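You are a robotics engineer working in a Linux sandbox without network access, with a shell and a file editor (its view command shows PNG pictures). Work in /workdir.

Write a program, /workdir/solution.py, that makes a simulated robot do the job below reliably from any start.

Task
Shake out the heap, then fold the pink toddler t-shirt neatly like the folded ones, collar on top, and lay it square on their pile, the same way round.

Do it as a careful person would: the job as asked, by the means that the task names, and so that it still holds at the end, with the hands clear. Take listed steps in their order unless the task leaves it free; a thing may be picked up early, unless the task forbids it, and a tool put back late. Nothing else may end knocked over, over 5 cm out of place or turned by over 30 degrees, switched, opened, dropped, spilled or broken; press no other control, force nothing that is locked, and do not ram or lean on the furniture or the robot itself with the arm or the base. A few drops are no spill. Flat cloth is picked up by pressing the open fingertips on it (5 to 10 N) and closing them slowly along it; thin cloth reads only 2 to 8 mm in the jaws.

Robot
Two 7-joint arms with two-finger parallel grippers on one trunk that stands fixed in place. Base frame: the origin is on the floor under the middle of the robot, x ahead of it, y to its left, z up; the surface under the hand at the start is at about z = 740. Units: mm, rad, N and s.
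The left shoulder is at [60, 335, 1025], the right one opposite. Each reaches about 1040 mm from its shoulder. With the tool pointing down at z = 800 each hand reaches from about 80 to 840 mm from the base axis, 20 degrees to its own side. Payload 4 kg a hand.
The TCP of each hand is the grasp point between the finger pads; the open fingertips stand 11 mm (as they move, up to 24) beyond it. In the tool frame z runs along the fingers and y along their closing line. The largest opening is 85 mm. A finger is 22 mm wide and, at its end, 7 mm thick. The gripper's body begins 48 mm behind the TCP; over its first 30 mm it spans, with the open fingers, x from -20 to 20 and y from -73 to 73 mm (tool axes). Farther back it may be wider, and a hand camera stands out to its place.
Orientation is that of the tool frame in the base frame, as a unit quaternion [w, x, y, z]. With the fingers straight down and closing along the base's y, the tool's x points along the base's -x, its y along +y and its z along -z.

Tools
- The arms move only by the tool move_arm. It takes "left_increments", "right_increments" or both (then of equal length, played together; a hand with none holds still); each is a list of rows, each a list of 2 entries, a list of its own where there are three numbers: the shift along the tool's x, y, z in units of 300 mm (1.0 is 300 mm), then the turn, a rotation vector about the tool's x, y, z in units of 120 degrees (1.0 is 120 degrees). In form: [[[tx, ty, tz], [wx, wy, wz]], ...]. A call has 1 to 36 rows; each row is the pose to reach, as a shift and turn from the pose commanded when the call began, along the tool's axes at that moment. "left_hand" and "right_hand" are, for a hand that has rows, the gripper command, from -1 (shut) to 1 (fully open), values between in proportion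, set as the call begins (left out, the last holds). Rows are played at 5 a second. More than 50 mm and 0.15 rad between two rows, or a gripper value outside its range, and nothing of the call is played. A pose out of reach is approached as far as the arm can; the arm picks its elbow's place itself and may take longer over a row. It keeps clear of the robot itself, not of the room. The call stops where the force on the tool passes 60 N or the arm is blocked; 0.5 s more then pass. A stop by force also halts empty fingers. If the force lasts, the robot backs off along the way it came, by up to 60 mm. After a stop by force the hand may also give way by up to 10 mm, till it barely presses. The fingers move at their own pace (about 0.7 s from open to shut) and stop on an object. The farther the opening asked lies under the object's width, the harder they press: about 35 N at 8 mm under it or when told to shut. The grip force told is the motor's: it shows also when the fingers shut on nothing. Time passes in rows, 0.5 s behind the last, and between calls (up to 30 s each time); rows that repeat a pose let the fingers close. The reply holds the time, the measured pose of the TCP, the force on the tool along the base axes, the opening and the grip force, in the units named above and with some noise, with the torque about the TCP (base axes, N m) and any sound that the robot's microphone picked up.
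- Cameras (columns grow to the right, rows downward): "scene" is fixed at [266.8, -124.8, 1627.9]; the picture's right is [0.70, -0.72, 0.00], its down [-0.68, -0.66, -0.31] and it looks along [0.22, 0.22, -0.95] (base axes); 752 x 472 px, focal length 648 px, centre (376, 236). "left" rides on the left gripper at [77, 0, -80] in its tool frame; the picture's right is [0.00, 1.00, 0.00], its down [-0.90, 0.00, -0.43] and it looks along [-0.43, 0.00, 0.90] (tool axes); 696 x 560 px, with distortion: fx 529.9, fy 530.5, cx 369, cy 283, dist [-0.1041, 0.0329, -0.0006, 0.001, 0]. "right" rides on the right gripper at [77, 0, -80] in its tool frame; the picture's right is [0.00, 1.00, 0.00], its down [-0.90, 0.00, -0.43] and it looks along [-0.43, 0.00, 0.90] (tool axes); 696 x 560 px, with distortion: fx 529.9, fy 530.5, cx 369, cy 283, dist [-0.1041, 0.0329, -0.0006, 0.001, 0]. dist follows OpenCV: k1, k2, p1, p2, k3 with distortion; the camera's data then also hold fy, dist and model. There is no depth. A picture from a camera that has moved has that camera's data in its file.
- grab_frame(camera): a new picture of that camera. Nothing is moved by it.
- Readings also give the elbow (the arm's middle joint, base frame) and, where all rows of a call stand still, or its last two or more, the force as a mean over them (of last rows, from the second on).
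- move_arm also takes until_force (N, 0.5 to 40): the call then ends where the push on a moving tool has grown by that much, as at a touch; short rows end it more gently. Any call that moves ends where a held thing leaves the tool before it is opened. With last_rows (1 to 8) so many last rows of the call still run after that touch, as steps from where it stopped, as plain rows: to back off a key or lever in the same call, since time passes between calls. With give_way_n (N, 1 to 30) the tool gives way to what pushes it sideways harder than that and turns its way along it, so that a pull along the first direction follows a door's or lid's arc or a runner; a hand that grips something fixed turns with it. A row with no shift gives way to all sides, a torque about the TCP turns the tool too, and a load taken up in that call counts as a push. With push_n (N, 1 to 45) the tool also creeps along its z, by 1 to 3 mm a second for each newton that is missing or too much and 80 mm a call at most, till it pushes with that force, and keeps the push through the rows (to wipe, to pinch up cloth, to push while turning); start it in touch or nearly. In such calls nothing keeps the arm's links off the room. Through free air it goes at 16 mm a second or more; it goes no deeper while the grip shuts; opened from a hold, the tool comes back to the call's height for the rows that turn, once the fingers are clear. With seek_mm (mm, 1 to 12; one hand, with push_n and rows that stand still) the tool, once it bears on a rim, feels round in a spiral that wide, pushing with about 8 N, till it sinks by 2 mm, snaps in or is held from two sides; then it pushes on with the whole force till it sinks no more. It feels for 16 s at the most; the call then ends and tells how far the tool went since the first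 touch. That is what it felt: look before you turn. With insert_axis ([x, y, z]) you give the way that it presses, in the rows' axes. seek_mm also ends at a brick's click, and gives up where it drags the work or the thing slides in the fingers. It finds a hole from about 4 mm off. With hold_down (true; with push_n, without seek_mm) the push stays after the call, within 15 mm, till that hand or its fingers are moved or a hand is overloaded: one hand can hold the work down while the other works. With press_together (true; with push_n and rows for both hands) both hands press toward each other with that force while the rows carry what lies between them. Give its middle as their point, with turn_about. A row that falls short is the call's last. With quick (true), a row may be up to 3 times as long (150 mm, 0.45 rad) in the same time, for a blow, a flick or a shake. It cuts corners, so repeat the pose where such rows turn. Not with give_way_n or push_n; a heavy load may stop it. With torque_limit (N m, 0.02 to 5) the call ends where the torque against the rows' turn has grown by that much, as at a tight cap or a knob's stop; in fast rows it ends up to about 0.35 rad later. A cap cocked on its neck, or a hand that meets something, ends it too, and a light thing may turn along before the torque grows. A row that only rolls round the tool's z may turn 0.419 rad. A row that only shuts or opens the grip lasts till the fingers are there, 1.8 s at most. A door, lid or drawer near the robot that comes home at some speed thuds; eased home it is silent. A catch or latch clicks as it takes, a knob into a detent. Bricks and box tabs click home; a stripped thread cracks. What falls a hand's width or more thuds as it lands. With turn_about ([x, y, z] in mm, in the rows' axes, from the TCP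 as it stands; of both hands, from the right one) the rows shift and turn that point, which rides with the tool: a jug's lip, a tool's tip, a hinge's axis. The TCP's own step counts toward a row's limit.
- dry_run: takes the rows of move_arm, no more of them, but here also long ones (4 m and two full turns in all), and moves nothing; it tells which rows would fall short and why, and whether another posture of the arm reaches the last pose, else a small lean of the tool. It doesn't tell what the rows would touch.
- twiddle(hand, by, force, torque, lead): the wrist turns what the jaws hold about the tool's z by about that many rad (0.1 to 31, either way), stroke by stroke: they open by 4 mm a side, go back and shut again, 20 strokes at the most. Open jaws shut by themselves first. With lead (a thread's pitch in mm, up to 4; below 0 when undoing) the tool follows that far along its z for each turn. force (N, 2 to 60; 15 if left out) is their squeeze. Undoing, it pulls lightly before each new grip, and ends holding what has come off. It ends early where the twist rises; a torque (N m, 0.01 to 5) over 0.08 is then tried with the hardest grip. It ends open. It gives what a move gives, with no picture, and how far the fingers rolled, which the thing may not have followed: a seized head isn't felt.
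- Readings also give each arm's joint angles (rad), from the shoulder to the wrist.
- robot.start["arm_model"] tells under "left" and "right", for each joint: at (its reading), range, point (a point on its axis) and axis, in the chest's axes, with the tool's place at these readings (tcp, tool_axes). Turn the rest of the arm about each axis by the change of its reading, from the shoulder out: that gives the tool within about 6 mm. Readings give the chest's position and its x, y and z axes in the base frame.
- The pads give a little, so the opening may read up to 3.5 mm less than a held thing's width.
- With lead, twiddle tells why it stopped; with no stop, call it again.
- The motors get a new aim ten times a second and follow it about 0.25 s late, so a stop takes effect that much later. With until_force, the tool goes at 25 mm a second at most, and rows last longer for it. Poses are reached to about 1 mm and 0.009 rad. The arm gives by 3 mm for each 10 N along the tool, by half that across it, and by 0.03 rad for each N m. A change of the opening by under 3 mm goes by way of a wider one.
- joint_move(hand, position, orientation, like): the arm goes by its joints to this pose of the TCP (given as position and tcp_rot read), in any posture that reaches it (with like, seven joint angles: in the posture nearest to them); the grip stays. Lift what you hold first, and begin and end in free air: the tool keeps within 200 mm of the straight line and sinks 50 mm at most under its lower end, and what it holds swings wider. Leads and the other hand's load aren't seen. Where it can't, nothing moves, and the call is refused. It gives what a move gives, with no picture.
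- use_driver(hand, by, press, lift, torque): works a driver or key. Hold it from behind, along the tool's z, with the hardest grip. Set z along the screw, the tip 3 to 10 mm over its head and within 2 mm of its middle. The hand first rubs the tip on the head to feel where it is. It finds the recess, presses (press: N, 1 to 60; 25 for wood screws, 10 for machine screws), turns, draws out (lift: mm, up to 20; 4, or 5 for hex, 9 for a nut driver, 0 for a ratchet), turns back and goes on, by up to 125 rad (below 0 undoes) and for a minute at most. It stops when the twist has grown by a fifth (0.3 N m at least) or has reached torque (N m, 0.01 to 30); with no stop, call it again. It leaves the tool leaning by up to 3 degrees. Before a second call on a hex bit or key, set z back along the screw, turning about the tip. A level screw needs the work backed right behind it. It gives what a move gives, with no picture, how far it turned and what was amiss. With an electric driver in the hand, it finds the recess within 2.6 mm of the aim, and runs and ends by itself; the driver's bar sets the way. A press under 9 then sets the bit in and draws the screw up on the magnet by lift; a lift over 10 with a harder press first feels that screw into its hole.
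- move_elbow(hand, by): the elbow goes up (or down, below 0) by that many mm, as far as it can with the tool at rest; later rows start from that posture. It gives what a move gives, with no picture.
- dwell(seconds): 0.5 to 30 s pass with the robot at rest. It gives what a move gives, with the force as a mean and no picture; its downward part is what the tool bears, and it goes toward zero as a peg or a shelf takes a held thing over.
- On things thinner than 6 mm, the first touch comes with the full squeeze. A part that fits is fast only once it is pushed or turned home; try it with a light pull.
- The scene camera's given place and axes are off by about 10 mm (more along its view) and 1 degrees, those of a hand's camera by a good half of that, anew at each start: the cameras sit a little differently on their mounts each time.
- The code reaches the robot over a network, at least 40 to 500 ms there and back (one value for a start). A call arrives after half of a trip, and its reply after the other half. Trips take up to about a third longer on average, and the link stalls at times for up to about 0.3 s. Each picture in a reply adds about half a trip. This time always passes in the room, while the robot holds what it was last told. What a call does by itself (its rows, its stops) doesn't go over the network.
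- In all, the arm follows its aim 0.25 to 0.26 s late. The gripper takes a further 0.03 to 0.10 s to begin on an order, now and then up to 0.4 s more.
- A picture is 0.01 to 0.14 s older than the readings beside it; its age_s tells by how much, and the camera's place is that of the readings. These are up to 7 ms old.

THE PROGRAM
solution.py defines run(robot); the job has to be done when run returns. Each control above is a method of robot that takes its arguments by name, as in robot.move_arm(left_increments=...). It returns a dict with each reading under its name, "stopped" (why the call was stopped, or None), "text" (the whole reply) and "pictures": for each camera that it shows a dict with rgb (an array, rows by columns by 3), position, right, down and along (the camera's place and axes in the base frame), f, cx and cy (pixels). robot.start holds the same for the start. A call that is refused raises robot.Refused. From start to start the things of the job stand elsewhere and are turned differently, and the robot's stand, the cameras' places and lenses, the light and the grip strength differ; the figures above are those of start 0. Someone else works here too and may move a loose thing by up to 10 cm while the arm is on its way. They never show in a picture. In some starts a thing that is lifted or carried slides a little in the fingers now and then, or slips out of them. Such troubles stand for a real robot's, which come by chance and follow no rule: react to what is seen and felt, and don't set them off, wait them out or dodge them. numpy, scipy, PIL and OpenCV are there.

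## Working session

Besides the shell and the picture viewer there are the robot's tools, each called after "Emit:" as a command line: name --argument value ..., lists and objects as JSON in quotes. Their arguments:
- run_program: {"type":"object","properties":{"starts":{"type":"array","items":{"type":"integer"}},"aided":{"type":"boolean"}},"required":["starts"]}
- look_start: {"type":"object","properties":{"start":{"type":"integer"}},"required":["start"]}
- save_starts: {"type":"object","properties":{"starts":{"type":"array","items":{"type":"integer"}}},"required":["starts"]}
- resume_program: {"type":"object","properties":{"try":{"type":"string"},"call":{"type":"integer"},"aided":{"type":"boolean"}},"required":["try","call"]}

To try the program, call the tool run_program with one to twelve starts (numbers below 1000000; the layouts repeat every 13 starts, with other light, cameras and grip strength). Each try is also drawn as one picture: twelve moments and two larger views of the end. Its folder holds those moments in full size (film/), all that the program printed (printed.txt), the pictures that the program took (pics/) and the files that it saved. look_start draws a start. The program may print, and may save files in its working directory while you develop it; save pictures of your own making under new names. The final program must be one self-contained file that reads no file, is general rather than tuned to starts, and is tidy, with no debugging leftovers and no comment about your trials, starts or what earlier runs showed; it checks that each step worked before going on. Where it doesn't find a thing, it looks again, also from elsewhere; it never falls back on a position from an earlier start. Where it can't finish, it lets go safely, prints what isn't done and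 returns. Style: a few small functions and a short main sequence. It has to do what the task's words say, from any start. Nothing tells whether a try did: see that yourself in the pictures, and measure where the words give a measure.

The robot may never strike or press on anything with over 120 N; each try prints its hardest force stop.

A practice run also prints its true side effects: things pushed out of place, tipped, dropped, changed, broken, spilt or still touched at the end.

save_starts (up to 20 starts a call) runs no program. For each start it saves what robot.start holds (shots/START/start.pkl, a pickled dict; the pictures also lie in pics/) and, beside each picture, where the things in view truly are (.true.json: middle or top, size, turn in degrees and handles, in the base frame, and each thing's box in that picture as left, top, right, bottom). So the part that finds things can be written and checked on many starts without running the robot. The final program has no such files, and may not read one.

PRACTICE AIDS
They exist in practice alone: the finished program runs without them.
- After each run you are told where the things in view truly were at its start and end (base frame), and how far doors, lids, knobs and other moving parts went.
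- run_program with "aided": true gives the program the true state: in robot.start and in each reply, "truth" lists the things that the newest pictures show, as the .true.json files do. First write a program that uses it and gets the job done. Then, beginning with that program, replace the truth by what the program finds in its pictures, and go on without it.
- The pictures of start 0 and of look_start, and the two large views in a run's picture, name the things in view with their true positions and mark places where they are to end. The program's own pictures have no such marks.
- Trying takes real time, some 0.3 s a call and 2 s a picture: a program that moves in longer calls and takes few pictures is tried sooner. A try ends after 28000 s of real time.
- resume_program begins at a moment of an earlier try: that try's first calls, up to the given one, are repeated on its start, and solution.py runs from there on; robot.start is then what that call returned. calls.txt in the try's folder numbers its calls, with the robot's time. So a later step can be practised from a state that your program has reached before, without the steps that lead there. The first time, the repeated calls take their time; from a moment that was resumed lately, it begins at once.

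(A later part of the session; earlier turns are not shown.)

```bash
cd /workdir && cat dev/see.py
```

```text
# ---------------------------------------------------------------- the shirt in a map

TRUNK_EDGES = [((0, 0), (55, 0)), ((55, 0), (128, 0)), ((128, 0), (128, 170)),
               ((0, 326), (47, 336)), ((55, 332), (110, 305))]
STATIONS = np.array([30, 90, 150, 210, 270])


class Frame:
    """Coordinates on a shirt: u across it (to the left), v toward its collar."""

    def __init__(self, origin, along):
        self.origin, self.along = np.array(origin, float), unit(along)
        self.across = normal(self.along)

    def at(self, uv):
        return self.origin + np.asarray(uv, float) @ [self.across, self.along]

    def of(self, xy):
        return (xy - self.origin) @ np.transpose([self.across, self.along])

    def sample(self, image, us, vs):
        grid = np.dstack(np.meshgrid(np.arange(*us), np.arange(*vs)))
        spots = (MAP_CORNER - self.at(grid))[..., ::-1].astype(np.float32)
        return cv2.remap(image.astype(np.float32), spots, None, cv2.INTER_LINEAR)


def tips(mask, radius=25):
    """The outline's corners, sharpest first."""
    rim = outline(mask)
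    fill = cv2.filter2D(mask.astype(np.float32), -1, disc(radius) / disc(radius).sum())
    fill = fill[tuple((MAP_CORNER - rim).astype(int).T)]
    found = []
    for i in np.argsort(fill):
        if (fill[i] < 0.42 or not found) and all(np.linalg.norm(rim[i] - p) > 30 for p in found):
            found.append(rim[i])
    return found


def find_hem(view, mask):
    """The frame at the middle of a hem that lies free, and half its length, or None.

    A hem is a straight edge of the right length with a stitched line behind it or with square sides."""
    depth = cv2.distanceTransform(mask.astype(np.uint8), cv2.DIST_L2, 5)
    best, highest = None, 0.059
    for left, right in permutations(tips(mask), 2):
        half = np.linalg.norm(left - right) / 2
        frame = Frame((left + right) / 2, normal(right - left))
        if not 110 < half < 140:
            continue
        crooked = 1 - frame.sample(mask, (35 - half, half - 35), (14, 34)).mean()
        crooked += frame.sample(mask, (-half, half), (-35, -18)).mean()
        if crooked > 0.12:
            continue
        askew = 1 - frame.sample(mask, (14 - half, half - 14), (14, 130)).mean()
        askew += sum(frame.sample(mask, (u, u + 15), (-15, 120)).mean() for u in (half + 20, -half - 35)) / 2
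        inward, grey = (frame.sample(image, (30 - half, half - 30), (-18, 45)) for image in (depth, view.grey))
        shade = np.array([grey[np.abs(inward - d) < 1].mean() for d in range(6, 24)])
        stitch = np.max(np.minimum(shade[:8], shade[10:]) - shade[5:13])
        score = max(stitch, 0) + (0.06 if askew < 0.08 else 0)
        if score > highest:
            best, highest = (frame, half), score
    return best


def fit_shirt(mask, frame, sides=(1, -1)):
    """The frame in which the outline of a flat shirt's trunk fits the mask best, and the share that fits."""
    border = sum(sign * cv2.distanceTransform(part.astype(np.uint8), cv2.DIST_L2, 5)
                 for sign, part in ((1, mask), (-1, ~mask)))
    model = np.vstack([np.linspace(a, b, int(np.hypot(*np.subtract(a, b)) / 6)) * [side, 1]
                       for a, b in TRUNK_EDGES for side in (1, -1) if side in sides or abs(b[0]) < 60])

    def moved(change):
        return Frame(frame.at(change[:2]), heading(bearing(frame.along) + change[2]))

    def gaps(change):
        return ndimage.map_coordinates(border, (MAP_CORNER - moved(change).at(model)).T, order=1, mode="nearest")

    change = np.zeros(3)
    for scale in (10, 3):
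        change = least_squares(gaps, change, loss="cauchy", f_scale=scale, jac="3-point").x
    return moved(change), np.mean(np.abs(gaps(change)) < 9)


def reach_of(uv, axis, sign, middle, width=9):
    """How far the points extend along one axis, within a band round a place on the other."""
    band = uv[np.abs(uv[:, 1 - axis] - middle) < width, axis]
    require(len(band), "the cloth is not where it should be")
    return sign * np.max(sign * band)


def side_edges(frame, mask):
    """Where the left and the right edge of the cloth cross the stations along the trunk."""
    uv = frame.of(points_of(mask))
    return np.array([[reach_of(uv, 0, side, v) for v in STATIONS] for side in (1, -1)])


def rectangle(mask, along):
    """The frame (pointing nearest to along) and the size of the smallest rectangle round the mask."""
    corners = cv2.boxPoints(cv2.minAreaRect(points_of(mask).astype(np.float32)))
    turn = wrap(bearing(corners[1] - corners[0]) - bearing(along), 90)
    frame = Frame(corners.mean(axis=0), heading(bearing(along) + turn))
    return frame, np.ptp(frame.of(corners), axis=0)


def print_shows(view, mask, frame, v):
    """Whether the chest print shows round this place on the middle line: it is darker and less blue than the cloth."""
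    inside = cv2.erode(mask.astype(np.uint8), disc(10)).astype(np.float32)

    def below_surroundings(image):
        return cv2.GaussianBlur(image * inside, (0, 0), 14) / (cv2.GaussianBlur(inside, (0, 0), 14) + 1e-6) - image

    darker = below_surroundings(cv2.GaussianBlur(view.grey, (0, 0), 1.5)) > 0.04
    marks = opened((inside > 0) & darker & (below_surroundings(view.blue) > 0.014), 2)
    log("print", frame.sample(marks, (-50, 50), (v - 50, v + 50)).sum())  # dev
    return frame.sample(marks, (-50, 50), (v - 50, v + 50)).sum() > 270


def groove_depth(view, packet):
    """How dark the deepest lengthwise groove is between the print and the collar of a folded shirt."""
    grey = cv2.GaussianBlur(packet.sample(view.grey, (-60, 60), (-10, 50)), (0, 0), 1.2)
    return np.median(cv2.morphologyEx(grey, cv2.MORPH_BLACKHAT, np.ones((1, 21), np.uint8))[:, 15:-15].max(axis=1))


def find_board(view):
    """The frame and the size of the wooden board, or None."""
    wood = view.board()
    if wood.sum() < 3000:
        return None
    frame, size = rectangle(wood, (1, 0))
    return (frame, size) if size[0] < size[1] else (Frame(frame.origin, frame.across), size[::-1])


def find_pile(view, board):
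    """The frame at the middle of the folded shirts on the board, pointing to their collar, or None."""
    on_board = np.all(np.abs(board.of(to_base(np.dstack(np.indices(MAP_SHAPE))))) < BOARD_SIZE / 2 - 10, axis=2)
    uv = board.of(points_of(largest_patch(opened(on_board & ~view.board(), 6))))
    low, high = np.percentile(uv, [0.5, 99.5], axis=0)
    uv -= (low + high) / 2
    notch = sum(reach_of(uv, 1, end, u) - reach_of(uv, 1, end, 0, 4) for end in (1, -1) for u in (-42, 42))
    log("pile", np.round(high - low), round(notch))  # dev
    return Frame(board.at((low + high) / 2), board.along * np.sign(notch)) if abs(notch) > 4 else None
```

```bash
cd /workdir && cat dev/main.py
```

```text
# ---------------------------------------------------------------- looking

WORK = np.array([570.0, -70.0])
PARK = {"left": np.array([520, 330, 1050, 180, 0, 0.0]), "right": np.array([500, -480, 1000, -180, 0, 0.0])}
SURVEY = np.array([[580, 290, 1080, 90, 0, -10], [540, 330, 1150, 180, 25, 0], [540, 180, 1100, 260, 0, 15]], float)
SEARCH = np.array([[556, -90], [570, 370], [556, -330], [680, 100]], float)


class Eye:
    """The left hand's camera, calibrated from a few views of the table."""

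    def __init__(self, arms):
        self.arms = arms
        pictures = [arms.reply["pictures"]["left"], *map(self.picture_from, SURVEY), self.picture_of(SEARCH[0])]
        self.mount = calibrate(pictures)
        _pickle.dump(self.mount, open("mount.pkl", "wb"))  # dev

    def picture_from(self, pose):
        self.arms.move({"left": [pose], "right": [PARK["right"]]}, step=90, quick=True, rest=1, opening=85)
        return self.arms.robot.grab_frame(camera="left")["pictures"]["left"]

    def picture_of(self, centre, height=1240):
        x, y = np.clip(centre, (520, -50), (680, 420))
        return self.picture_from(np.array([x - 36, y, height, 180, 25, bearing((600, centre[1] - y))]))

    def shirt(self, z=TABLE + 5):
        """A map with the whole shirt in it, and the shirt's mask."""
        for centre in SEARCH:
            for last in (False, False, True):
                view = Map(self.picture_of(centre), self.mount, z)
                mask = view.shirt()
                if mask.sum() < 2000:
                    break
                if last or view.seen[cv2.dilate(mask.astype(np.uint8), disc(4)) > 0].all():
                    return view, mask
                centre = points_of(mask).mean(axis=0)
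        raise Trouble("the shirt is not in sight")

    def pile(self):
        """The frames of the pile and of the board under it."""
        for centre in np.roll(SEARCH, -1, axis=0):
            for height in (1240, 1150, 1190, 1110):
                picture = self.picture_of(centre, height)
                found = find_board(Map(picture, self.mount, TABLE + 5))
                if found is None:
                    break
                board, size = found
                if height < 1240 and np.abs(size - BOARD_SIZE).max() < 15:
                    pile = find_pile(Map(picture, self.mount, PILE_TOP - 10), board)
                    if pile:
                        return pile, board
                centre = board.origin
        raise Trouble("the pile is not in sight")


# ---------------------------------------------------------------- pinching

YAW_RANGE = (25, 300)
HAND_SPHERES = np.array([[0, 0, 0, 25], [0, 35, -50, 30], [0, -35, -50, 30], [77, 0, -90, 28],
                         [0, 0, -120, 45], [45, 0, -160, 45], [0, 0, -200, 48], [0, 0, -300, 50]], float)


def hand_spheres(pose):
    return pose[:3] + HAND_SPHERES[:, :3] @ tool_axes(pose).T


def clearance(one, other):
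    radii = HAND_SPHERES[:, 3]
    return np.min(np.linalg.norm(hand_spheres(one)[:, None] - hand_spheres(other), axis=2) - radii[:, None] - radii)


def distance(hand, spot):
    return np.linalg.norm(spot - SHOULDER[hand][:2])


def handy(left, right):
    """Whether the left and the right hand can pinch these two spots at once."""
    ahead, beside = left - right
    crossing = right[1] if ahead > 0 else -left[1]
    return (np.hypot(ahead, beside) > 180 and max(distance("left", left), distance("right", right)) < 820
            and (beside > 0.5 * abs(ahead) or beside > -0.3 * abs(ahead) and crossing < 90))


def share_out(one, other):
    """The two spots as (left, right), if the hands can take them either way round."""
    return max((pair for pair in ((one, other), (other, one)) if handy(*pair)), key=lambda p: p[0][1], default=None)


def grip_poses(spots, inward, turn):
    """Poses that close along these directions, keep the hands apart and leave the wrists room to turn."""
    options = []
    for hand, apart in lean_apart(spots).items():
        hinge = normal(unit(inward[hand]))
        if spots[hand][0] < max(spot[0] for spot in spots.values()) - 100:
            apart[0] = 1.5 * abs(apart[1])
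        pose = pose_at(hand, np.r_[spots[hand], TABLE], bearing(hinge), hinge * (hinge @ apart), hinge)
        options.append([pose + [0, 0, 0, 180 * k, 0, 0] for k in range(-3, 4)])

    def cost(poses):
        total = 10 * max(0, 50 - clearance(*poses)) if len(poses) == 2 else 0
        for hand, pose in zip(spots, poses):
            for yaw in SIDE[hand] * (pose[3] + np.array([0, turn])):
                total += 20 * max(0, YAW_RANGE[0] - yaw, yaw - YAW_RANGE[1]) + 0.1 * abs(yaw - 170)
            total += 10 * max(0, TABLE + 95 - hand_spheres(pose)[3, 2])
        return total

    return dict(zip(spots, min(product(*options), key=cost)))


def aside(hand, point, by):
    """This place moved toward the hand's own side of the table."""
    return np.array([point[0], np.clip(point[1] + SIDE[hand] * by, -480, 380)])


def press_and_close(arms, hands):
    for _ in range(5):
        arms.stay(hands, 3, push_n=6)
        if all(arms.reply[hand + "_force"][2] > 3 for hand in hands):
            break
    arms.stay(hands, opening=0, push_n=6)


def pinch(arms, spots, inward, opening, turn=0.0):
    """Pinch the cloth at a spot for each hand; a hand that stays empty tries again, farther in."""
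    poses = grip_poses(spots, inward, turn)
    log("pinch", {h: np.round(p).tolist() for h, p in poses.items()}, round(clearance(*poses.values())) if len(poses) == 2 else "")  # dev
    require(min(spot[0] for spot in spots.values()) > TABLE_EDGE + 10, "the cloth hangs over the table's edge")
    require(len(poses) == 1 or clearance(*poses.values()) > 15, "the hands would meet")
    paths = {hand: [PARK[hand]] for hand in HANDS}
    for hand, pose in poses.items():
        pose[2] += 6 + 11 * tilt(pose)
        above = pose_at(hand, np.r_[aside(hand, spots[hand], 110), 960], pose[3], pose[4:])
        paths[hand] = [above, pose + [0, 0, 75, 0, 0, 0]]
    if "left" not in spots:
        arms.move({"left": paths.pop("left")}, step=90, quick=True)
    arms.move(paths, step=90, quick=True, opening=opening, rest=1)
    arms.move({hand: [pose] for hand, pose in poses.items()}, step=5, until_force=5)
    press_and_close(arms, spots)
    for wider in (8, 16):
        empty = [hand for hand in spots if not arms.holds(hand)]
        if empty:
            log("MISSED", empty)  # dev
            again = {h: arms.shifted(h, *(4 * unit(inward[h])), 5) for h in empty}
            with suppress(Trouble):
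                arms.move({h: [arms.shifted(h, z=25)] for h in empty}, step=15)
            arms.stay(empty, opening=opening + wider)
            arms.move({h: [pose] for h, pose in again.items()}, step=10)
            press_and_close(arms, empty)
    require(all(map(arms.holds, spots)), "the fingers caught no cloth")


def let_go(arms, hands, opening=32, back=(0.0, 0.0)):
    """Open the hands, raise them a little closer together so that no cloth stays taut on them, and part them."""
    arms.stay(hands, opening=opening)
    middle = np.mean([arms.tip(hand) for hand in hands], axis=0)
    paths = {}
    for hand in hands:
        tip = arms.tip(hand) + [*back, 45] + 5 * unit(middle - arms.tip(hand))
        way = tip, np.r_[tip[:2], max(tip[2], 860)], np.r_[aside(hand, tip, 60), max(tip[2], 920)]
        paths[hand] = [pose_at(hand, point, arms.pose[hand][3], arms.pose[hand][4:]) for point in way]
    arms.move(paths)


def shake(arms, hands):
    arms.play({h: [arms.shifted(h, z=-70), arms.shifted(h)] * 2 + [arms.shifted(h)] for h in hands}, quick=True)


def set_down(arms):
    """After any trouble: lay what the hands still hold on the middle of the table, let go and shake the fingers free."""
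    tips = {hand: arms.tip(hand) for hand in HANDS if arms.holds(hand) and arms.tip(hand)[2] > TABLE + 25}
    with suppress(Trouble):
        if tips:
            for hand in set(HANDS) - set(tips):
                let_go(arms, [hand])
                arms.move({hand: [PARK[hand]]})
            shift = WORK - np.mean([tip[:2] for tip in tips.values()], axis=0)
            arms.carry([{h: np.r_[tip[:2] + shift * part, max(tip[2], 950)] for h, tip in tips.items()} for part in (0, 1)])
            arms.carry([{h: np.r_[tip[:2] + shift, TABLE + 50] for h, tip in tips.items()}], step=25)
    with suppress(Trouble):
        let_go(arms, HANDS)
    with suppress(Trouble):
        arms.move({h: [np.r_[aside(h, WORK, 130), 1080, 180 * SIDE[h], 0, 0]] for h in HANDS}, opening=85)
        shake(arms, HANDS)


# ---------------------------------------------------------------- shaking out and spreading

# Ways to lay a hanging shirt down: the bearing from the right hand to the left one, where on the work place
# the hands start and end, and how high they start.
TOWARD_ROBOT = 90, (275, 0), (-115, 0), 345
AWAY_FROM_ROBOT = 90, (-205, 0), (142, 0), 335
SIDEWAYS = 0, (0, 155), (0, -225), 355


class Sight:
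    """What one picture tells about the shirt before it is folded."""

    def __init__(self, view, mask):
        self.mask = mask
        self.points = points_of(mask)
        self.hem = find_hem(view, mask)
        self.frame, self.share = fit_shirt(mask, self.hem[0]) if self.hem else (None, 0)
        self.face_up = self.share > 0.8 and print_shows(view, mask, self.frame, 222)

    def ready(self, slack):
        """Whether it lies flat and face down, sleeves out and collar away, where both hands can fold it."""
        if self.face_up or self.share <= max(0.8, 1 - 0.07 * slack):
            return False
        across = self.frame.of(self.points)[:, 0]
        return (len(self.points) > FLAT_AREA * (1 - 0.08 * slack) and min(across.max(), -across.min()) > 170
                and abs(bearing(self.frame.along)) < 12 and np.linalg.norm(self.frame.at([0, 140]) - WORK) < 45)

    def strayed(self):
        return np.linalg.norm(self.points.mean(axis=0) - WORK) > 240

    def packed(self):
        return len(self.points) > 0.82 * rectangle(self.mask, (1, 0))[1].prod()

    def corner_grip(self, tip):
        """The spot just inside a corner, and the direction into the cloth."""
        inward = unit(self.points[np.linalg.norm(self.points - tip, axis=1) < 45].mean(axis=0) - tip)
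        return tip + 14 * inward, inward


def lift(arms, hands):
    arms.carry([{hand: np.r_[arms.tip(hand)[:2], arms.tip(hand)[2] + 70] for hand in hands}], until_force=15, step=5)
    require(not arms.reply["stopped"], "the cloth is caught")


def hang_by_one(arms, spot, inward):
    """Lift the shirt by one spot, shake it and draw it out along the table."""
    hand = "right" if distance("right", spot) < max(720, distance("left", spot)) else "left"
    pinch(arms, {hand: spot}, {hand: inward}, 36)
    lift(arms, [hand])
    arms.carry([{hand: point} for point in (np.r_[spot, 1080], (560, 60, 1165))])
    shake(arms, [hand])
    arms.carry([{hand: point} for point in ((560, 120, 1125), (560, -290, TABLE + 11))])
    let_go(arms, [hand], 35)


def hang_by_two(arms, spots, inward, opening, facing, start, end, height):
    """Lift the shirt by two spots, turn it, pull it taut, shake it and lay it down from start to end."""
    chord, middle = spots[0] - spots[1], (spots[0] + spots[1]) / 2
    turn, span = wrap(facing - bearing(chord)), np.linalg.norm(chord) - 4
    pinch(arms, dict(zip(HANDS, spots)), dict(zip(HANDS, inward)), opening, turn)
    lift(arms, HANDS)

    def pair(centre, z, span, part=1.0):
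        half = heading(bearing(chord) + turn * part) * span / 2
        return {hand: np.r_[centre + SIDE[hand] * half, TABLE + z] for hand in HANDS}

    arms.carry([pair(middle + (WORK - middle) * part, 70 + 315 * min(1, 1.4 * part), span, part)
                for part in (1 / 3, 2 / 3, 1)], turn)
    arms.carry([pair(WORK, 385, 460)], until_force=3, step=5)
    span = np.linalg.norm(arms.tip("left") - arms.tip("right")) - 10
    arms.carry([pair(WORK, 385, span)])
    shake(arms, HANDS)
    start, end = WORK + start, WORK + end
    arms.carry([pair(start, height, span)], rest=2)
    arms.carry([pair(end - 35 * unit(end - start), 16, span), pair(end, 8, span - 4)])
    let_go(arms, HANDS, 35)


# Each of the next three gives the arguments of a hang by two, or None if the shirt does not offer it.

def by_tips(sight, tried):
    """Two corners far apart. After such a hang the one that hung lowest lies farthest away and is taken next."""
    pairs = combinations(tips(sight.mask, 35), 2)
    if tried[-1:] == ["tips"]:
        rim = outline(sight.mask)
        pairs = [(rim[np.argmax(rim[:, 0])], rim[np.argmax(rim @ [-0.5, side])]) for side in (1, -1)]
    pairs = sorted(filter(None, (share_out(*pair) for pair in pairs)), key=lambda p: np.linalg.norm(p[0] - p[1]))
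    if not pairs or "one" not in tried:
        return None
    spots, inward = zip(*map(sight.corner_grip, pairs[0 if tried[-2:] == ["tips", "tips"] else -1]))
    return spots, inward, 36, *TOWARD_ROBOT


def by_hem(sight):
    """The hem's corners. The shirt is laid out sideways, so that either hand can take either shoulder."""
    if not sight.hem:
        return None
    frame, half = sight.hem
    uv = frame.of(sight.points)
    spots = share_out(*(frame.at([u, reach_of(uv, 1, -1, u) + 6]) for u in (half - 17, 17 - half)))
    if not spots:
        return None
    wrists_allow = abs(bearing(spots[0] - spots[1])) < 118
    return spots, [frame.along] * 2, 28, *(SIDEWAYS if wrists_allow else TOWARD_ROBOT)


def by_shoulders(sight, turn_over):
    """The shoulders. The shirt is laid out with the collar away from the robot."""
    if sight.share <= 0.8:
        return None
    frame, uv = sight.frame, sight.frame.of(sight.points)
    spots = [frame.at([u, reach_of(uv, 1, 1, u, 3) - 8]) for u in ((-120, 120) if turn_over else (120, -120))]
    return (spots, [-frame.along] * 2, 28, *AWAY_FROM_ROBOT) if handy(*spots) else None


def open_further(arms, sight, tried):
    """One more hang, by the best grip on offer; none is taken more than thrice between two hangs by one hand."""
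    if sight.strayed() or tried[-2:] == ["one", "one"] or (not tried and sight.packed()):
        depth = ndimage.distance_transform_edt(sight.mask)
        tried.append("middle")
        return hang_by_one(arms, random.choice(points_of(depth > depth.max() / 2)), np.array([0, 1.0]))
    recent = list(takewhile("one".__ne__, reversed(tried)))
    offers = [("shoulders", by_shoulders(sight, sight.face_up)), ("hem", by_hem(sight)),
              ("shoulders", by_shoulders(sight, not sight.face_up))]
    offers.sort(key=lambda offer: [offer[0]] == tried[-1:])
    for name, hang in offers + [("tips", by_tips(sight, tried))]:
        if hang and recent.count(name) < 3:
            tried.append(name)
            return hang_by_two(arms, *hang)
    tried.append("one")
    corner = min(tips(sight.mask, 35), key=lambda tip: min(distance(h, tip) for h in HANDS) > 740 or tip[0] < 375)
    return hang_by_one(arms, *sight.corner_grip(corner))


def spread(arms, eye, slack):
    """Shake the shirt out until it lies ready for folding; its frame and mask."""
    tried = []
    while arms.reply["time"] < LAST_HANG:
        sight = Sight(*eye.shirt())
        log("area", len(sight.points) / 100, "hem", sight.hem and np.round(sight.hem[0].origin).tolist(), "share", round(sight.share, 2), "front", sight.face_up, tried)  # dev
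        if sight.ready(slack + 0.5 * max(0, tried.count("shoulders") - 1)):
            return sight.frame, sight.mask
        try:
            open_further(arms, sight, tried)
        except Trouble as trouble:
            print("While spreading:", trouble)
            set_down(arms)
    raise Trouble("the shirt would not lie flat")


# ---------------------------------------------------------------- folding

def fold(arms, spots, goals, opening, end_height):
    """Pinch two spots on an edge and carry them over to their goals in an arch."""
    pinch(arms, spots, {hand: goals[hand] - spots[hand] for hand in HANDS}, opening)

    def on_arch(hand, angle):
        way = goals[hand] - spots[hand]
        height = end_height * min(1, angle) + 0.4 * np.linalg.norm(way) * np.sin(angle)
        return np.r_[spots[hand] + way * (1 - np.cos(angle)) / 2, TABLE + height]

    arms.carry([{hand: on_arch(hand, angle) for hand in HANDS}
                for angle in np.radians([15, 40, 65, 90, 115, 140, 165, 180])], step=20)
    let_go(arms, HANDS, 30)


def fold_side(arms, frame, mask, side, line):
    """Fold one side with its sleeve onto the back, at this distance from the middle."""
    uv = frame.of(points_of(mask)) * [side, 1]
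    v = max(reach_of(uv, 1, -1, 112), 0) + 15
    hem = np.array([reach_of(uv, 0, 1, v, 3) - 7, v])
    sleeve = uv[uv[:, 1] > 160]
    sleeve = sleeve[np.argmax(sleeve @ [1, 0.3])] - [13, 0]
    # The hem end is made the narrower one, so that it stays hidden under the collar end.
    grips = dict(zip(HANDS, ((*sleeve, line + 12), (*hem, line - 1))[::side]))
    fold(arms, {hand: frame.at([side * u, v]) for hand, (u, v, _) in grips.items()},
         {hand: frame.at([side * (2 * mirror - u), v]) for hand, (u, v, mirror) in grips.items()}, 24, 14)


def fold_sides(arms, eye, frame, mask, slack):
    """Fold the shirt to a strip; its frame and mask."""
    fold_side(arms, frame, mask, 1, FOLDED_SIZE[0] / 2)
    _, mask = eye.shirt()
    frame, share = fit_shirt(mask, frame, (-1,))
    left, _ = side_edges(frame, mask)
    log("first side", np.round(left), round(share, 2))  # dev
    require(share > 0.7 and np.abs(left - np.linspace(78, 86, len(left))).max() < 14 * slack, "the first side lies crooked")
    fold_side(arms, frame, mask, -1, FOLDED_SIZE[0] - 1 - left.mean())
    return look_at_strip(eye, frame, slack)


def look_at_strip(eye, frame, slack):
    _, mask = eye.shirt(TABLE + 8)
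    frame, size = rectangle(mask, frame.along)
    frame = Frame(frame.at([0, -size[1] / 2]), frame.along)
    left, right = side_edges(frame, mask)
    slope, offset = np.polyfit(STATIONS, (left + right) / 2, 1)
    log("strip", np.round(size), np.round(left - right), np.round((left + right) / 2))  # dev
    require(abs(size[1] - LENGTH) < 16 * slack and np.abs(left - right - FOLDED_SIZE[0]).max() < 20 * slack,
            "the sides lie crooked")
    return Frame(frame.at([offset, 0]), frame.along + slope * frame.across), mask


def fold_in_half(arms, frame, mask):
    """Fold the hem up to the collar."""
    uv = frame.of(points_of(mask))
    line = uv[:, 1].max() - FOLDED_SIZE[1] - 11
    spots, goals = {}, {}
    for hand in HANDS:
        u = reach_of(uv, 0, SIDE[hand], 40) - SIDE[hand] * 19
        v = reach_of(uv, 1, -1, u, 4) + 10
        spots[hand], goals[hand] = frame.at([u, v]), frame.at([u + 4, 2 * line - v])
    fold(arms, spots, goals, 30, 24)


def neat_packet(mask, along, slack):
    """The frame of the folded shirt, which has to be a well filled rectangle of the right size."""
    frame, size = rectangle(mask, along)
    log("packet", np.round(frame.origin), round(bearing(frame.along)), np.round(size), round(mask.sum() / size.prod(), 2))  # dev
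    require(np.abs(size - FOLDED_SIZE - [3, 2]).max() < 20 * slack and mask.sum() > (1 - 0.15 * slack) * size.prod(),
            "the folded shirt is untidy")
    return frame


# ---------------------------------------------------------------- onto the pile

def turn_over(arms, packet, mask, pile):
    """Pinch the fold and roll the shirt over, so that the collar comes on top.

    The open end stays on the table throughout, which keeps the side folds shut."""
    uv = packet.of(points_of(mask))
    v = reach_of(uv, 1, -1, 0, 30)
    u = (reach_of(uv, 0, 1, v + 30) + reach_of(uv, 0, -1, v + 30)) / 2
    turn = wrap(bearing(pile.along) - bearing(packet.along)) + 180
    pinch(arms, {"left": packet.at([u, v + 10])}, {"left": packet.along}, 30, turn)
    roll = (0, 30), (-120, 50), (-100, 102), (-30, 130), (40, 130), (110, 103), (170, 60)
    arms.carry([{"left": np.r_[packet.at([u, v + way]), TABLE + z]} for way, z in roll], step=20)


def tow_onto(arms, pile, along):
    """Draw the shirt by its fold round the far end of the pile, then back over it, and let go."""
    radius, trail = 70, 95
    pivot = pile.at([-radius, 195])
    here = np.r_[arms.tip("left")[:2], TABLE + 60]
    way = pivot - (here[:2] - trail * along)
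    first = bearing(way) - np.degrees(np.arcsin(min(1, radius / np.linalg.norm(way))))
    last = bearing(pile.along) + 180

    def on_bend(angle):
        z = np.interp(last - angle, [0, 50], [100, 60])
        return np.r_[pivot + radius * heading(angle - 90) + trail * heading(angle), TABLE + z]

    arms.carry([{"left": here + (on_bend(first) - here) * 0.3}], first - bearing(along), step=25)
    arms.carry([{"left": on_bend(first)}], step=25)
    arms.carry([{"left": on_bend(angle)} for angle in np.linspace(first, last, 11)[1:]], last - first, step=25)
    climb = (70, 90), (25, 95), (-16, 75), (-48, 46), (-70, 24), (-64, 14)
    arms.carry([{"left": np.r_[pile.at([0, v]), PILE_TOP + z]} for v, z in climb], step=15)
    let_go(arms, ["left"], 30, -40 * pile.along)


def pat_flat(arms, pile):
    for v in (-50, -10, 35):
        high, near, low = (pose_at("left", np.r_[pile.at([0, v]), PILE_TOP + z], 180 + bearing(pile.along))
                           for z in (80, 45, -25))
        arms.move({"left": [high, near]}, opening=85)
        arms.move({"left": [low]}, step=8, until_force=4)
        arms.move({"left": [high]})


def check_on_pile(eye, pile, board, slack):
    picture = eye.picture_of(board.origin, 1150)
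    wood = board.of(points_of(Map(picture, eye.mount, TABLE + 5).board()))
    require(np.any(np.abs(wood) > BOARD_SIZE / 2 + 12, axis=1).sum() < 0.1 * len(wood), "the pile has moved")
    view = Map(picture, eye.mount, PILE_TOP + 15)
    mask = view.shirt()
    require(mask.any(), "the shirt missed the pile")
    packet = neat_packet(mask, pile.along, 1.2 * slack)
    log("final", np.round(pile.of(packet.origin)), round(wrap(bearing(packet.along) - bearing(pile.along))))  # dev
    log("groove", round(float(groove_depth(view, packet)), 2))  # dev
    require(print_shows(view, mask, packet, -30), "the collar is not on top")
    require(groove_depth(view, packet) < 0.38 * slack, "the top of the shirt is pleated")
    require(np.linalg.norm(packet.origin - pile.origin) < 20 * slack
            and abs(wrap(bearing(packet.along) - bearing(pile.along))) < 9 * slack, "the shirt is not square on the pile")


# ---------------------------------------------------------------- the job

def fold_and_stack(arms, eye, slack):
    frame, mask = spread(arms, eye, slack)
    frame, mask = fold_sides(arms, eye, frame, mask, slack)
    fold_in_half(arms, frame, mask)
    pile, board = eye.pile()
    _, mask = eye.shirt(TABLE + 12)
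    packet = neat_packet(mask, frame.along, slack)
    turn_over(arms, packet, mask, pile)
    tow_onto(arms, pile, packet.along)
    pat_flat(arms, pile)
    check_on_pile(eye, pile, board, slack)


def run(robot):
    arms, eye = Arms(robot), None
    for slack in np.arange(1, 2.5, 0.25):
        try:
            eye = eye or Eye(arms)
            fold_and_stack(arms, eye, slack)
            print("The shirt lies folded on the pile.")
            return
        except (Trouble, ValueError, IndexError, cv2.error) as trouble:
            log(_tb.format_exc() if not isinstance(trouble, Trouble) else "")  # dev
            print("Trouble:", trouble)
            set_down(arms)
        if arms.reply["time"] > LAST_RESTART:
            break
    print("Not done: the shirt does not lie neatly folded on the pile.")
```

```bash
cd /workdir && cat dev/log.py; cat tmp/k2.py; cat dev/fake.py; cat tmp/sum.sh; cat tmp/fin.py
```

```text
# ---- development logging
import time as _time, pickle as _pickle, traceback as _tb, sys as _sys
_LOG = []
_T0 = _time.time()
def log(*a):
    _LOG.append(" ".join(str(x) for x in a))
    open("log.txt", "w").write("\n".join(_LOG) + "\n")
def truth_of(r):
    for t in r.get("truth", []) or []:
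        if "pink" in t["name"]:
            return t
class Spy:
    def __init__(self, robot):
        self.r = robot; self.start = robot.start; self.Refused = robot.Refused; self.n = 0; self.truth = truth_of(robot.start); self.shots = 0
    def __getattr__(self, name):
        f = getattr(self.r, name)
        def call(**kw):
            r = f(**kw); self.n += 1
            fr = _sys._getframe(1); names = []
            while fr and len(names) < 6:
                if fr.f_code.co_name not in ("play", "move", "stay", "<module>", "call", "carry", "picture_from", "picture_of"): names.append(fr.f_code.co_name)
                fr = fr.f_back
            self.truth = truth_of(r) or self.truth
            if name == "grab_frame":
                self.shots += 1
                p = dict(r["pictures"][kw["camera"]])
                _pickle.dump(dict(pic=p, truth=r.get("truth"), where=names), open("shot%02d.pkl" % self.shots, "wb"))
                log("#%d %s shot%02d" % (self.n, "<".join(names[:3]), self.shots), self.truth and (self.truth["lies_open"], self.truth["own_corners"], self.truth["neck"], self.truth["top_z"]))
            elif "time" in r:
                s = "#%d %s t=%.1f r=%.0f" % (self.n, "<".join(names[:2]), r["time"], _time.time() - _T0)
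                for h in HANDS:
                    if h + "_increments" in kw or kw.get("hand") == h:
                        s += " | %s %s F%s w%.1f e%.0f" % (h[0], np.round(r[h + "_position"]).astype(int).tolist(), np.round(r[h + "_force"], 1).tolist(), r[h + "_gripper_width"], r[h + "_elbow"][1])
                extra = [l for l in r["text"].split("\n") if not l.startswith(("time", "left_", "right_", "chest", "left joints allow", "right joints allow", "truth", "stops so far"))]
                log(s, " ; ".join(extra)[:260])
            return r
        return call
def print(*a):
    log("PRINT", *a); _sys.stdout.write(" ".join(map(str, a)) + "\n")
_run = run
def run(robot):
    try:
        _run(Spy(robot))
    except Exception:
        log(_tb.format_exc()); print(_tb.format_exc()[-600:])
import sys,os; sys.path.insert(0,'/workdir/dev')
from fake import *
import pickle as _pickle
exec(open('/workdir/solution.py').read().split('# ---- development')[0]); log=lambda *a:print('.',*a) if a[0] not in('pinch','span') else None
os.chdir('/workdir/tmp')
P=lambda s,k:pickle.load(open(f'/workdir/runs/010_start{s}/shot%02d.pkl'%k,'rb'))['pic']
mv=Fake.move_arm
def move_arm(s,**k):
    if k.get('until_force')==15: k.pop('until_force')
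    return mv(s,**k)
Fake.move_arm=move_arm
class Seq:
    def __init__(s,pics): s.pics=pics
for s,ks in ((20,(1,2,3,4,5,6,8,11,12,13,14,15,16,17,18,19)),(23,(1,2,3,4,5,6,9,12,13,14,15,16,17,18,19,20))):
    r=Fake(s%13,[P(s,k) for k in ks]); r.start['pictures']['left']=P(s,17)
    def shirt(self,z=TABLE+5):
        v=Map(self.picture_of(SEARCH[0]),self.mount,z); return v,v.shirt()
    Eye.shirt=shirt
    run(r); print(r.t)
"""Kinematic stand-in: replays recorded pictures, follows rows with my own IK, reports gaps and reach errors."""
import sys,pickle,os; sys.path.insert(0,'/workdir/dev')
import kin,kin2,numpy as np
from scipy.spatial.transform import Rotation as R
class Fake:
    Refused=RuntimeError
    def __init__(s,start=3,pics=None,quiet=False):
        s.start=pickle.load(open(f'/workdir/shots/{start}/start.pkl','rb')); s.M=s.start['arm_model']; s.pics=pics; s.t=0; s.quiet=quiet
        s.p={h:np.array(s.start[h+'_position'],float) for h in ('left','right')}
        s.R={h:R.from_quat(np.roll(s.start[h+'_tcp_rot'],-1)) for h in s.p}
        s.q={h:np.array(s.M[h]['at']) for h in s.p}; s.pts={h:kin.fk(s.M[h],s.q[h])[2] for h in s.p}; s.w={h:85 for h in s.p}
    def reply(s):
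        r=dict(stopped=None,text='',time=s.t)
        for h in s.p: r.update({h+'_position':s.p[h].copy(),h+'_tcp_rot':np.roll(s.R[h].as_quat(),1),h+'_force':[0,0,6],h+'_gripper_width':s.w[h],h+'_elbow':s.pts[h][3]})
        return r
    def dwell(s,seconds): return s.reply()
    def grab_frame(s,camera): return dict(s.reply(),pictures={camera:s.pics.pop(0) if camera=='left' else {}})
    def move_arm(s,**k):
        H=[h for h in s.p if h+'_increments' in k]; p0=dict(s.p); R0=dict(s.R); gap=1e9; err=0; q7=0; ey=0; low=1e9
        n=len(k[H[0]+'_increments']); assert n<=36
        for i in range(n):
            for h in H:
                t,w=k[h+'_increments'][i]; p=p0[h]+R0[h].apply(np.array(t)*300); r=R0[h]*R.from_rotvec(np.array(w)*120,degrees=True)
                f=3 if k.get('quick') else 1
                assert np.linalg.norm(p-s.p[h])<=50*f and (s.R[h].inv()*r).magnitude()<=.15*f,('row too long',np.linalg.norm(p-s.p[h]),(s.R[h].inv()*r).magnitude())
                s.p[h],s.R[h]=p,r
                s.q[h],e,a,s.pts[h]=kin.ik(s.M[h],s.q[h],p,r.as_matrix()); err=max(err,e+300*a); q7=max(q7,abs(s.q[h][6])); ey=max(ey,s.pts['left'][:,1].max())
            c=[np.vstack([np.linspace(a,b,12) for L in [[s.pts[h][1],s.pts[h][3],s.pts[h][5],s.p[h]-s.R[h].apply([0,0,100])]] for a,b in zip(L,L[1:])]) for h in s.p]
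            gap=min(gap,np.linalg.norm(c[0][:,None]-c[1],axis=2).min()-92)
            if k.get('until_force') and i>=2: break
        for h in H:
            if h+'_hand' in k: s.w[h]=max(4,(k[h+'_hand']+1)*42.5)
        s.t+=n*.2+.6
        if gap<50 or err>3 or q7>2.9 or ey>520:
            f=sys._getframe(1); N=[]
            while f: N.append(f.f_code.co_name); f=f.f_back
            print('  ',[x for x in N if x not in('play','move','call','<module>')][:3],'gap %.0f err %.0f q7 %.1f ey %.0f'%(gap,err,q7,ey),{h:np.round(s.p[h]).tolist() for h in H})
        return dict(s.reply(),stopped='force' if k.get('until_force') else None)
for d in runs/$1_start*; do echo "== $d"; grep -E "^area|shot|PRINT|^first|^strip|^packet|^final|MISSED" $d/log.txt | awk '/shot[0-9]/{match($0,/shot[0-9]+/); sh=substr($0,RSTART+4,2); next} {print sh, $0}' | sed -E "s/^([0-9]+) area ([0-9]+)[.0-9]* hem (None|\[[^]]*\]) share ([.0-9]+) front (.)[a-z]+ \[('[a-z]+', )*'?([a-z]*)'?\]/\7>\1:\2,\4\5/; s/MISSED/MISS/" | cut -c1-100 | tr '\n' '|'; echo; done
import sys; sys.path.insert(0,'/workdir/dev')
from rep import *
run=sys.argv[1]
T=[]
for s in starts(run):
    ks=[k for k in shots(run,s) if 'check_on_pile' in pickle.load(open(f'/workdir/runs/{run}_start{s}/shot%02d.pkl'%k,'rb'))['where']]
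    for k in ks: T.append(tile(run,s,k,380,mark=False,w=340,h=320,z=797))
sheet(T,4)
```

```bash
cd /workdir && timeout 500 python3 tmp/k2.py 2>&1 | tail -70
```

```text
. area 233.47 hem None share 0 front False []
. area 595.65 hem None share 0 front False ['one']
. area 687.26 hem None share 0 front False ['one', 'tips']
. area 680.48 hem [667.0, -92.0] share 0.68 front False ['one', 'tips', 'tips']
. print 0.0
. area 878.37 hem [572.0, -314.0] share 1.0 front False ['one', 'tips', 'tips', 'hem']
. print 0.0
. area 947.82 hem [422.0, -68.0] share 1.0 front False ['one', 'tips', 'tips', 'hem', 'shoulders']
. first side [82. 78. 79. 79. 80.] 1.0
. strip [169. 343.] [167. 165. 162. 158. 160.] [ 1. -2. -1. -3. -5.]
   ['move_arm', 'let_go', 'fold'] gap 50 err 0 q7 2.2 ey 335 {'left': [722.0, 49.0, 944.0], 'right': [716.0, -194.0, 944.0]}
. pile [155. 165.] 15
. packet [666. -78.] -6 [168. 176.] 0.93
   ['move_arm', 'carry', 'tow_onto'] gap 572 err 0 q7 0.3 ey 523 {'left': [888.0, 540.0, 821.0]}
   ['move_arm', 'carry', 'tow_onto'] gap 576 err 1 q7 2.1 ey 584 {'left': [682.0, 497.0, 864.0]}
   ['move_arm', 'carry', 'tow_onto'] gap 575 err 1 q7 2.4 ey 520 {'left': [538.0, 419.0, 823.0]}
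   ['move_arm', 'stay', 'let_go'] gap 575 err 0 q7 2.4 ey 520 {'left': [538.0, 419.0, 823.0]}
   ['move_arm', 'pat_flat', 'fold_and_stack'] gap 575 err 0 q7 2.3 ey 584 {'left': [550.0, 426.0, 854.0]}
   ['move_arm', 'pat_flat', 'fold_and_stack'] gap 575 err 0 q7 1.1 ey 587 {'left': [550.0, 426.0, 831.0]}
   ['move_arm', 'pat_flat', 'fold_and_stack'] gap 575 err 0 q7 1.0 ey 583 {'left': [550.0, 426.0, 889.0]}
   ['move_arm', 'pat_flat', 'fold_and_stack'] gap 575 err 0 q7 0.9 ey 583 {'left': [585.0, 445.0, 854.0]}
   ['move_arm', 'pat_flat', 'fold_and_stack'] gap 575 err 0 q7 1.0 ey 586 {'left': [585.0, 445.0, 831.0]}
   ['move_arm', 'pat_flat', 'fold_and_stack'] gap 575 err 0 q7 0.9 ey 582 {'left': [585.0, 445.0, 889.0]}
   ['move_arm', 'pat_flat', 'fold_and_stack'] gap 575 err 0 q7 0.9 ey 577 {'left': [625.0, 466.0, 854.0]}
   ['move_arm', 'pat_flat', 'fold_and_stack'] gap 575 err 0 q7 0.9 ey 580 {'left': [625.0, 466.0, 831.0]}
   ['move_arm', 'pat_flat', 'fold_and_stack'] gap 575 err 0 q7 0.8 ey 576 {'left': [625.0, 466.0, 889.0]}
   ['move_arm', 'picture_from', 'picture_of'] gap 573 err 0 q7 0.8 ey 571 {'left': [562.0, 420.0, 1150.0], 'right': [500.0, -480.0, 1000.0]}
. packet [595. 461.] 29 [180. 177.] 0.88
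. final [9. 6.] 0
. groove 0.12
. print 1020.8955
The shirt lies folded on the pile.
263.20000000000005
. area 307.02 hem None share 0 front False []
. area 439.34 hem None share 0 front False ['one']
. area 692.24 hem None share 0 front False ['one', 'tips']
. area 654.43 hem [663.0, -55.0] share 0.66 front False ['one', 'tips', 'tips']
. print 1113.7871
. area 894.01 hem [568.0, -310.0] share 1.0 front True ['one', 'tips', 'tips', 'hem']
. print 0.0
. area 927.5 hem [435.0, -70.0] share 1.0 front False ['one', 'tips', 'tips', 'hem', 'shoulders']
. first side [83. 84. 82. 80. 78.] 1.0
. strip [160. 349.] [158. 159. 158. 153. 147.] [-1.  0. -1. -2. -3.]
   ['move_arm', 'pinch', 'fold'] gap 47 err 1 q7 2.5 ey 335 {'left': [429.0, -2.0, 846.0], 'right': [440.0, -126.0, 846.0]}
   ['move_arm', 'pinch', 'fold'] gap 47 err 0 q7 2.6 ey 335 {'left': [429.0, -2.0, 832.0], 'right': [440.0, -126.0, 832.0]}
   ['move_arm', 'stay', 'press_and_close'] gap 47 err 0 q7 2.6 ey 335 {'left': [429.0, -2.0, 832.0], 'right': [440.0, -126.0, 832.0]}
   ['move_arm', 'stay', 'press_and_close'] gap 47 err 0 q7 2.6 ey 335 {'left': [429.0, -2.0, 832.0], 'right': [440.0, -126.0, 832.0]}
   ['move_arm', 'carry', 'fold'] gap 47 err 0 q7 2.6 ey 335 {'left': [734.0, 12.0, 788.0], 'right': [733.0, -113.0, 788.0]}
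   ['move_arm', 'let_go', 'fold'] gap 46 err 0 q7 2.1 ey 335 {'left': [733.0, 67.0, 944.0], 'right': [732.0, -169.0, 944.0]}
. pile [154. 164.] 16
. packet [676. -65.] -4 [162. 177.] 0.9
   ['move_arm', 'carry', 'tow_onto'] gap 575 err 1 q7 1.8 ey 525 {'left': [644.0, 463.0, 864.0]}
   ['move_arm', 'pat_flat', 'fold_and_stack'] gap 574 err 0 q7 1.8 ey 589 {'left': [494.0, 450.0, 854.0]}
   ['move_arm', 'pat_flat', 'fold_and_stack'] gap 574 err 0 q7 0.6 ey 593 {'left': [494.0, 450.0, 831.0]}
   ['move_arm', 'pat_flat', 'fold_and_stack'] gap 574 err 0 q7 0.6 ey 588 {'left': [494.0, 450.0, 889.0]}
   ['move_arm', 'pat_flat', 'fold_and_stack'] gap 574 err 0 q7 0.5 ey 585 {'left': [534.0, 454.0, 854.0]}
   ['move_arm', 'pat_flat', 'fold_and_stack'] gap 574 err 0 q7 0.6 ey 589 {'left': [534.0, 454.0, 831.0]}
   ['move_arm', 'pat_flat', 'fold_and_stack'] gap 574 err 0 q7 0.5 ey 584 {'left': [534.0, 454.0, 889.0]}
   ['move_arm', 'pat_flat', 'fold_and_stack'] gap 575 err 0 q7 0.5 ey 578 {'left': [579.0, 458.0, 854.0]}
   ['move_arm', 'pat_flat', 'fold_and_stack'] gap 575 err 0 q7 0.5 ey 581 {'left': [579.0, 458.0, 831.0]}
   ['move_arm', 'pat_flat', 'fold_and_stack'] gap 575 err 0 q7 0.5 ey 577 {'left': [579.0, 458.0, 889.0]}
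   ['move_arm', 'picture_from', 'picture_of'] gap 572 err 0 q7 0.5 ey 563 {'left': [515.0, 420.0, 1150.0], 'right': [500.0, -480.0, 1000.0]}
. packet [553. 463.] 8 [171. 178.] 0.88
. final [ 8. 10.] 3
. groove 0.14
. print 929.8799
The shirt lies folded on the pile.
261.4000000000001
```

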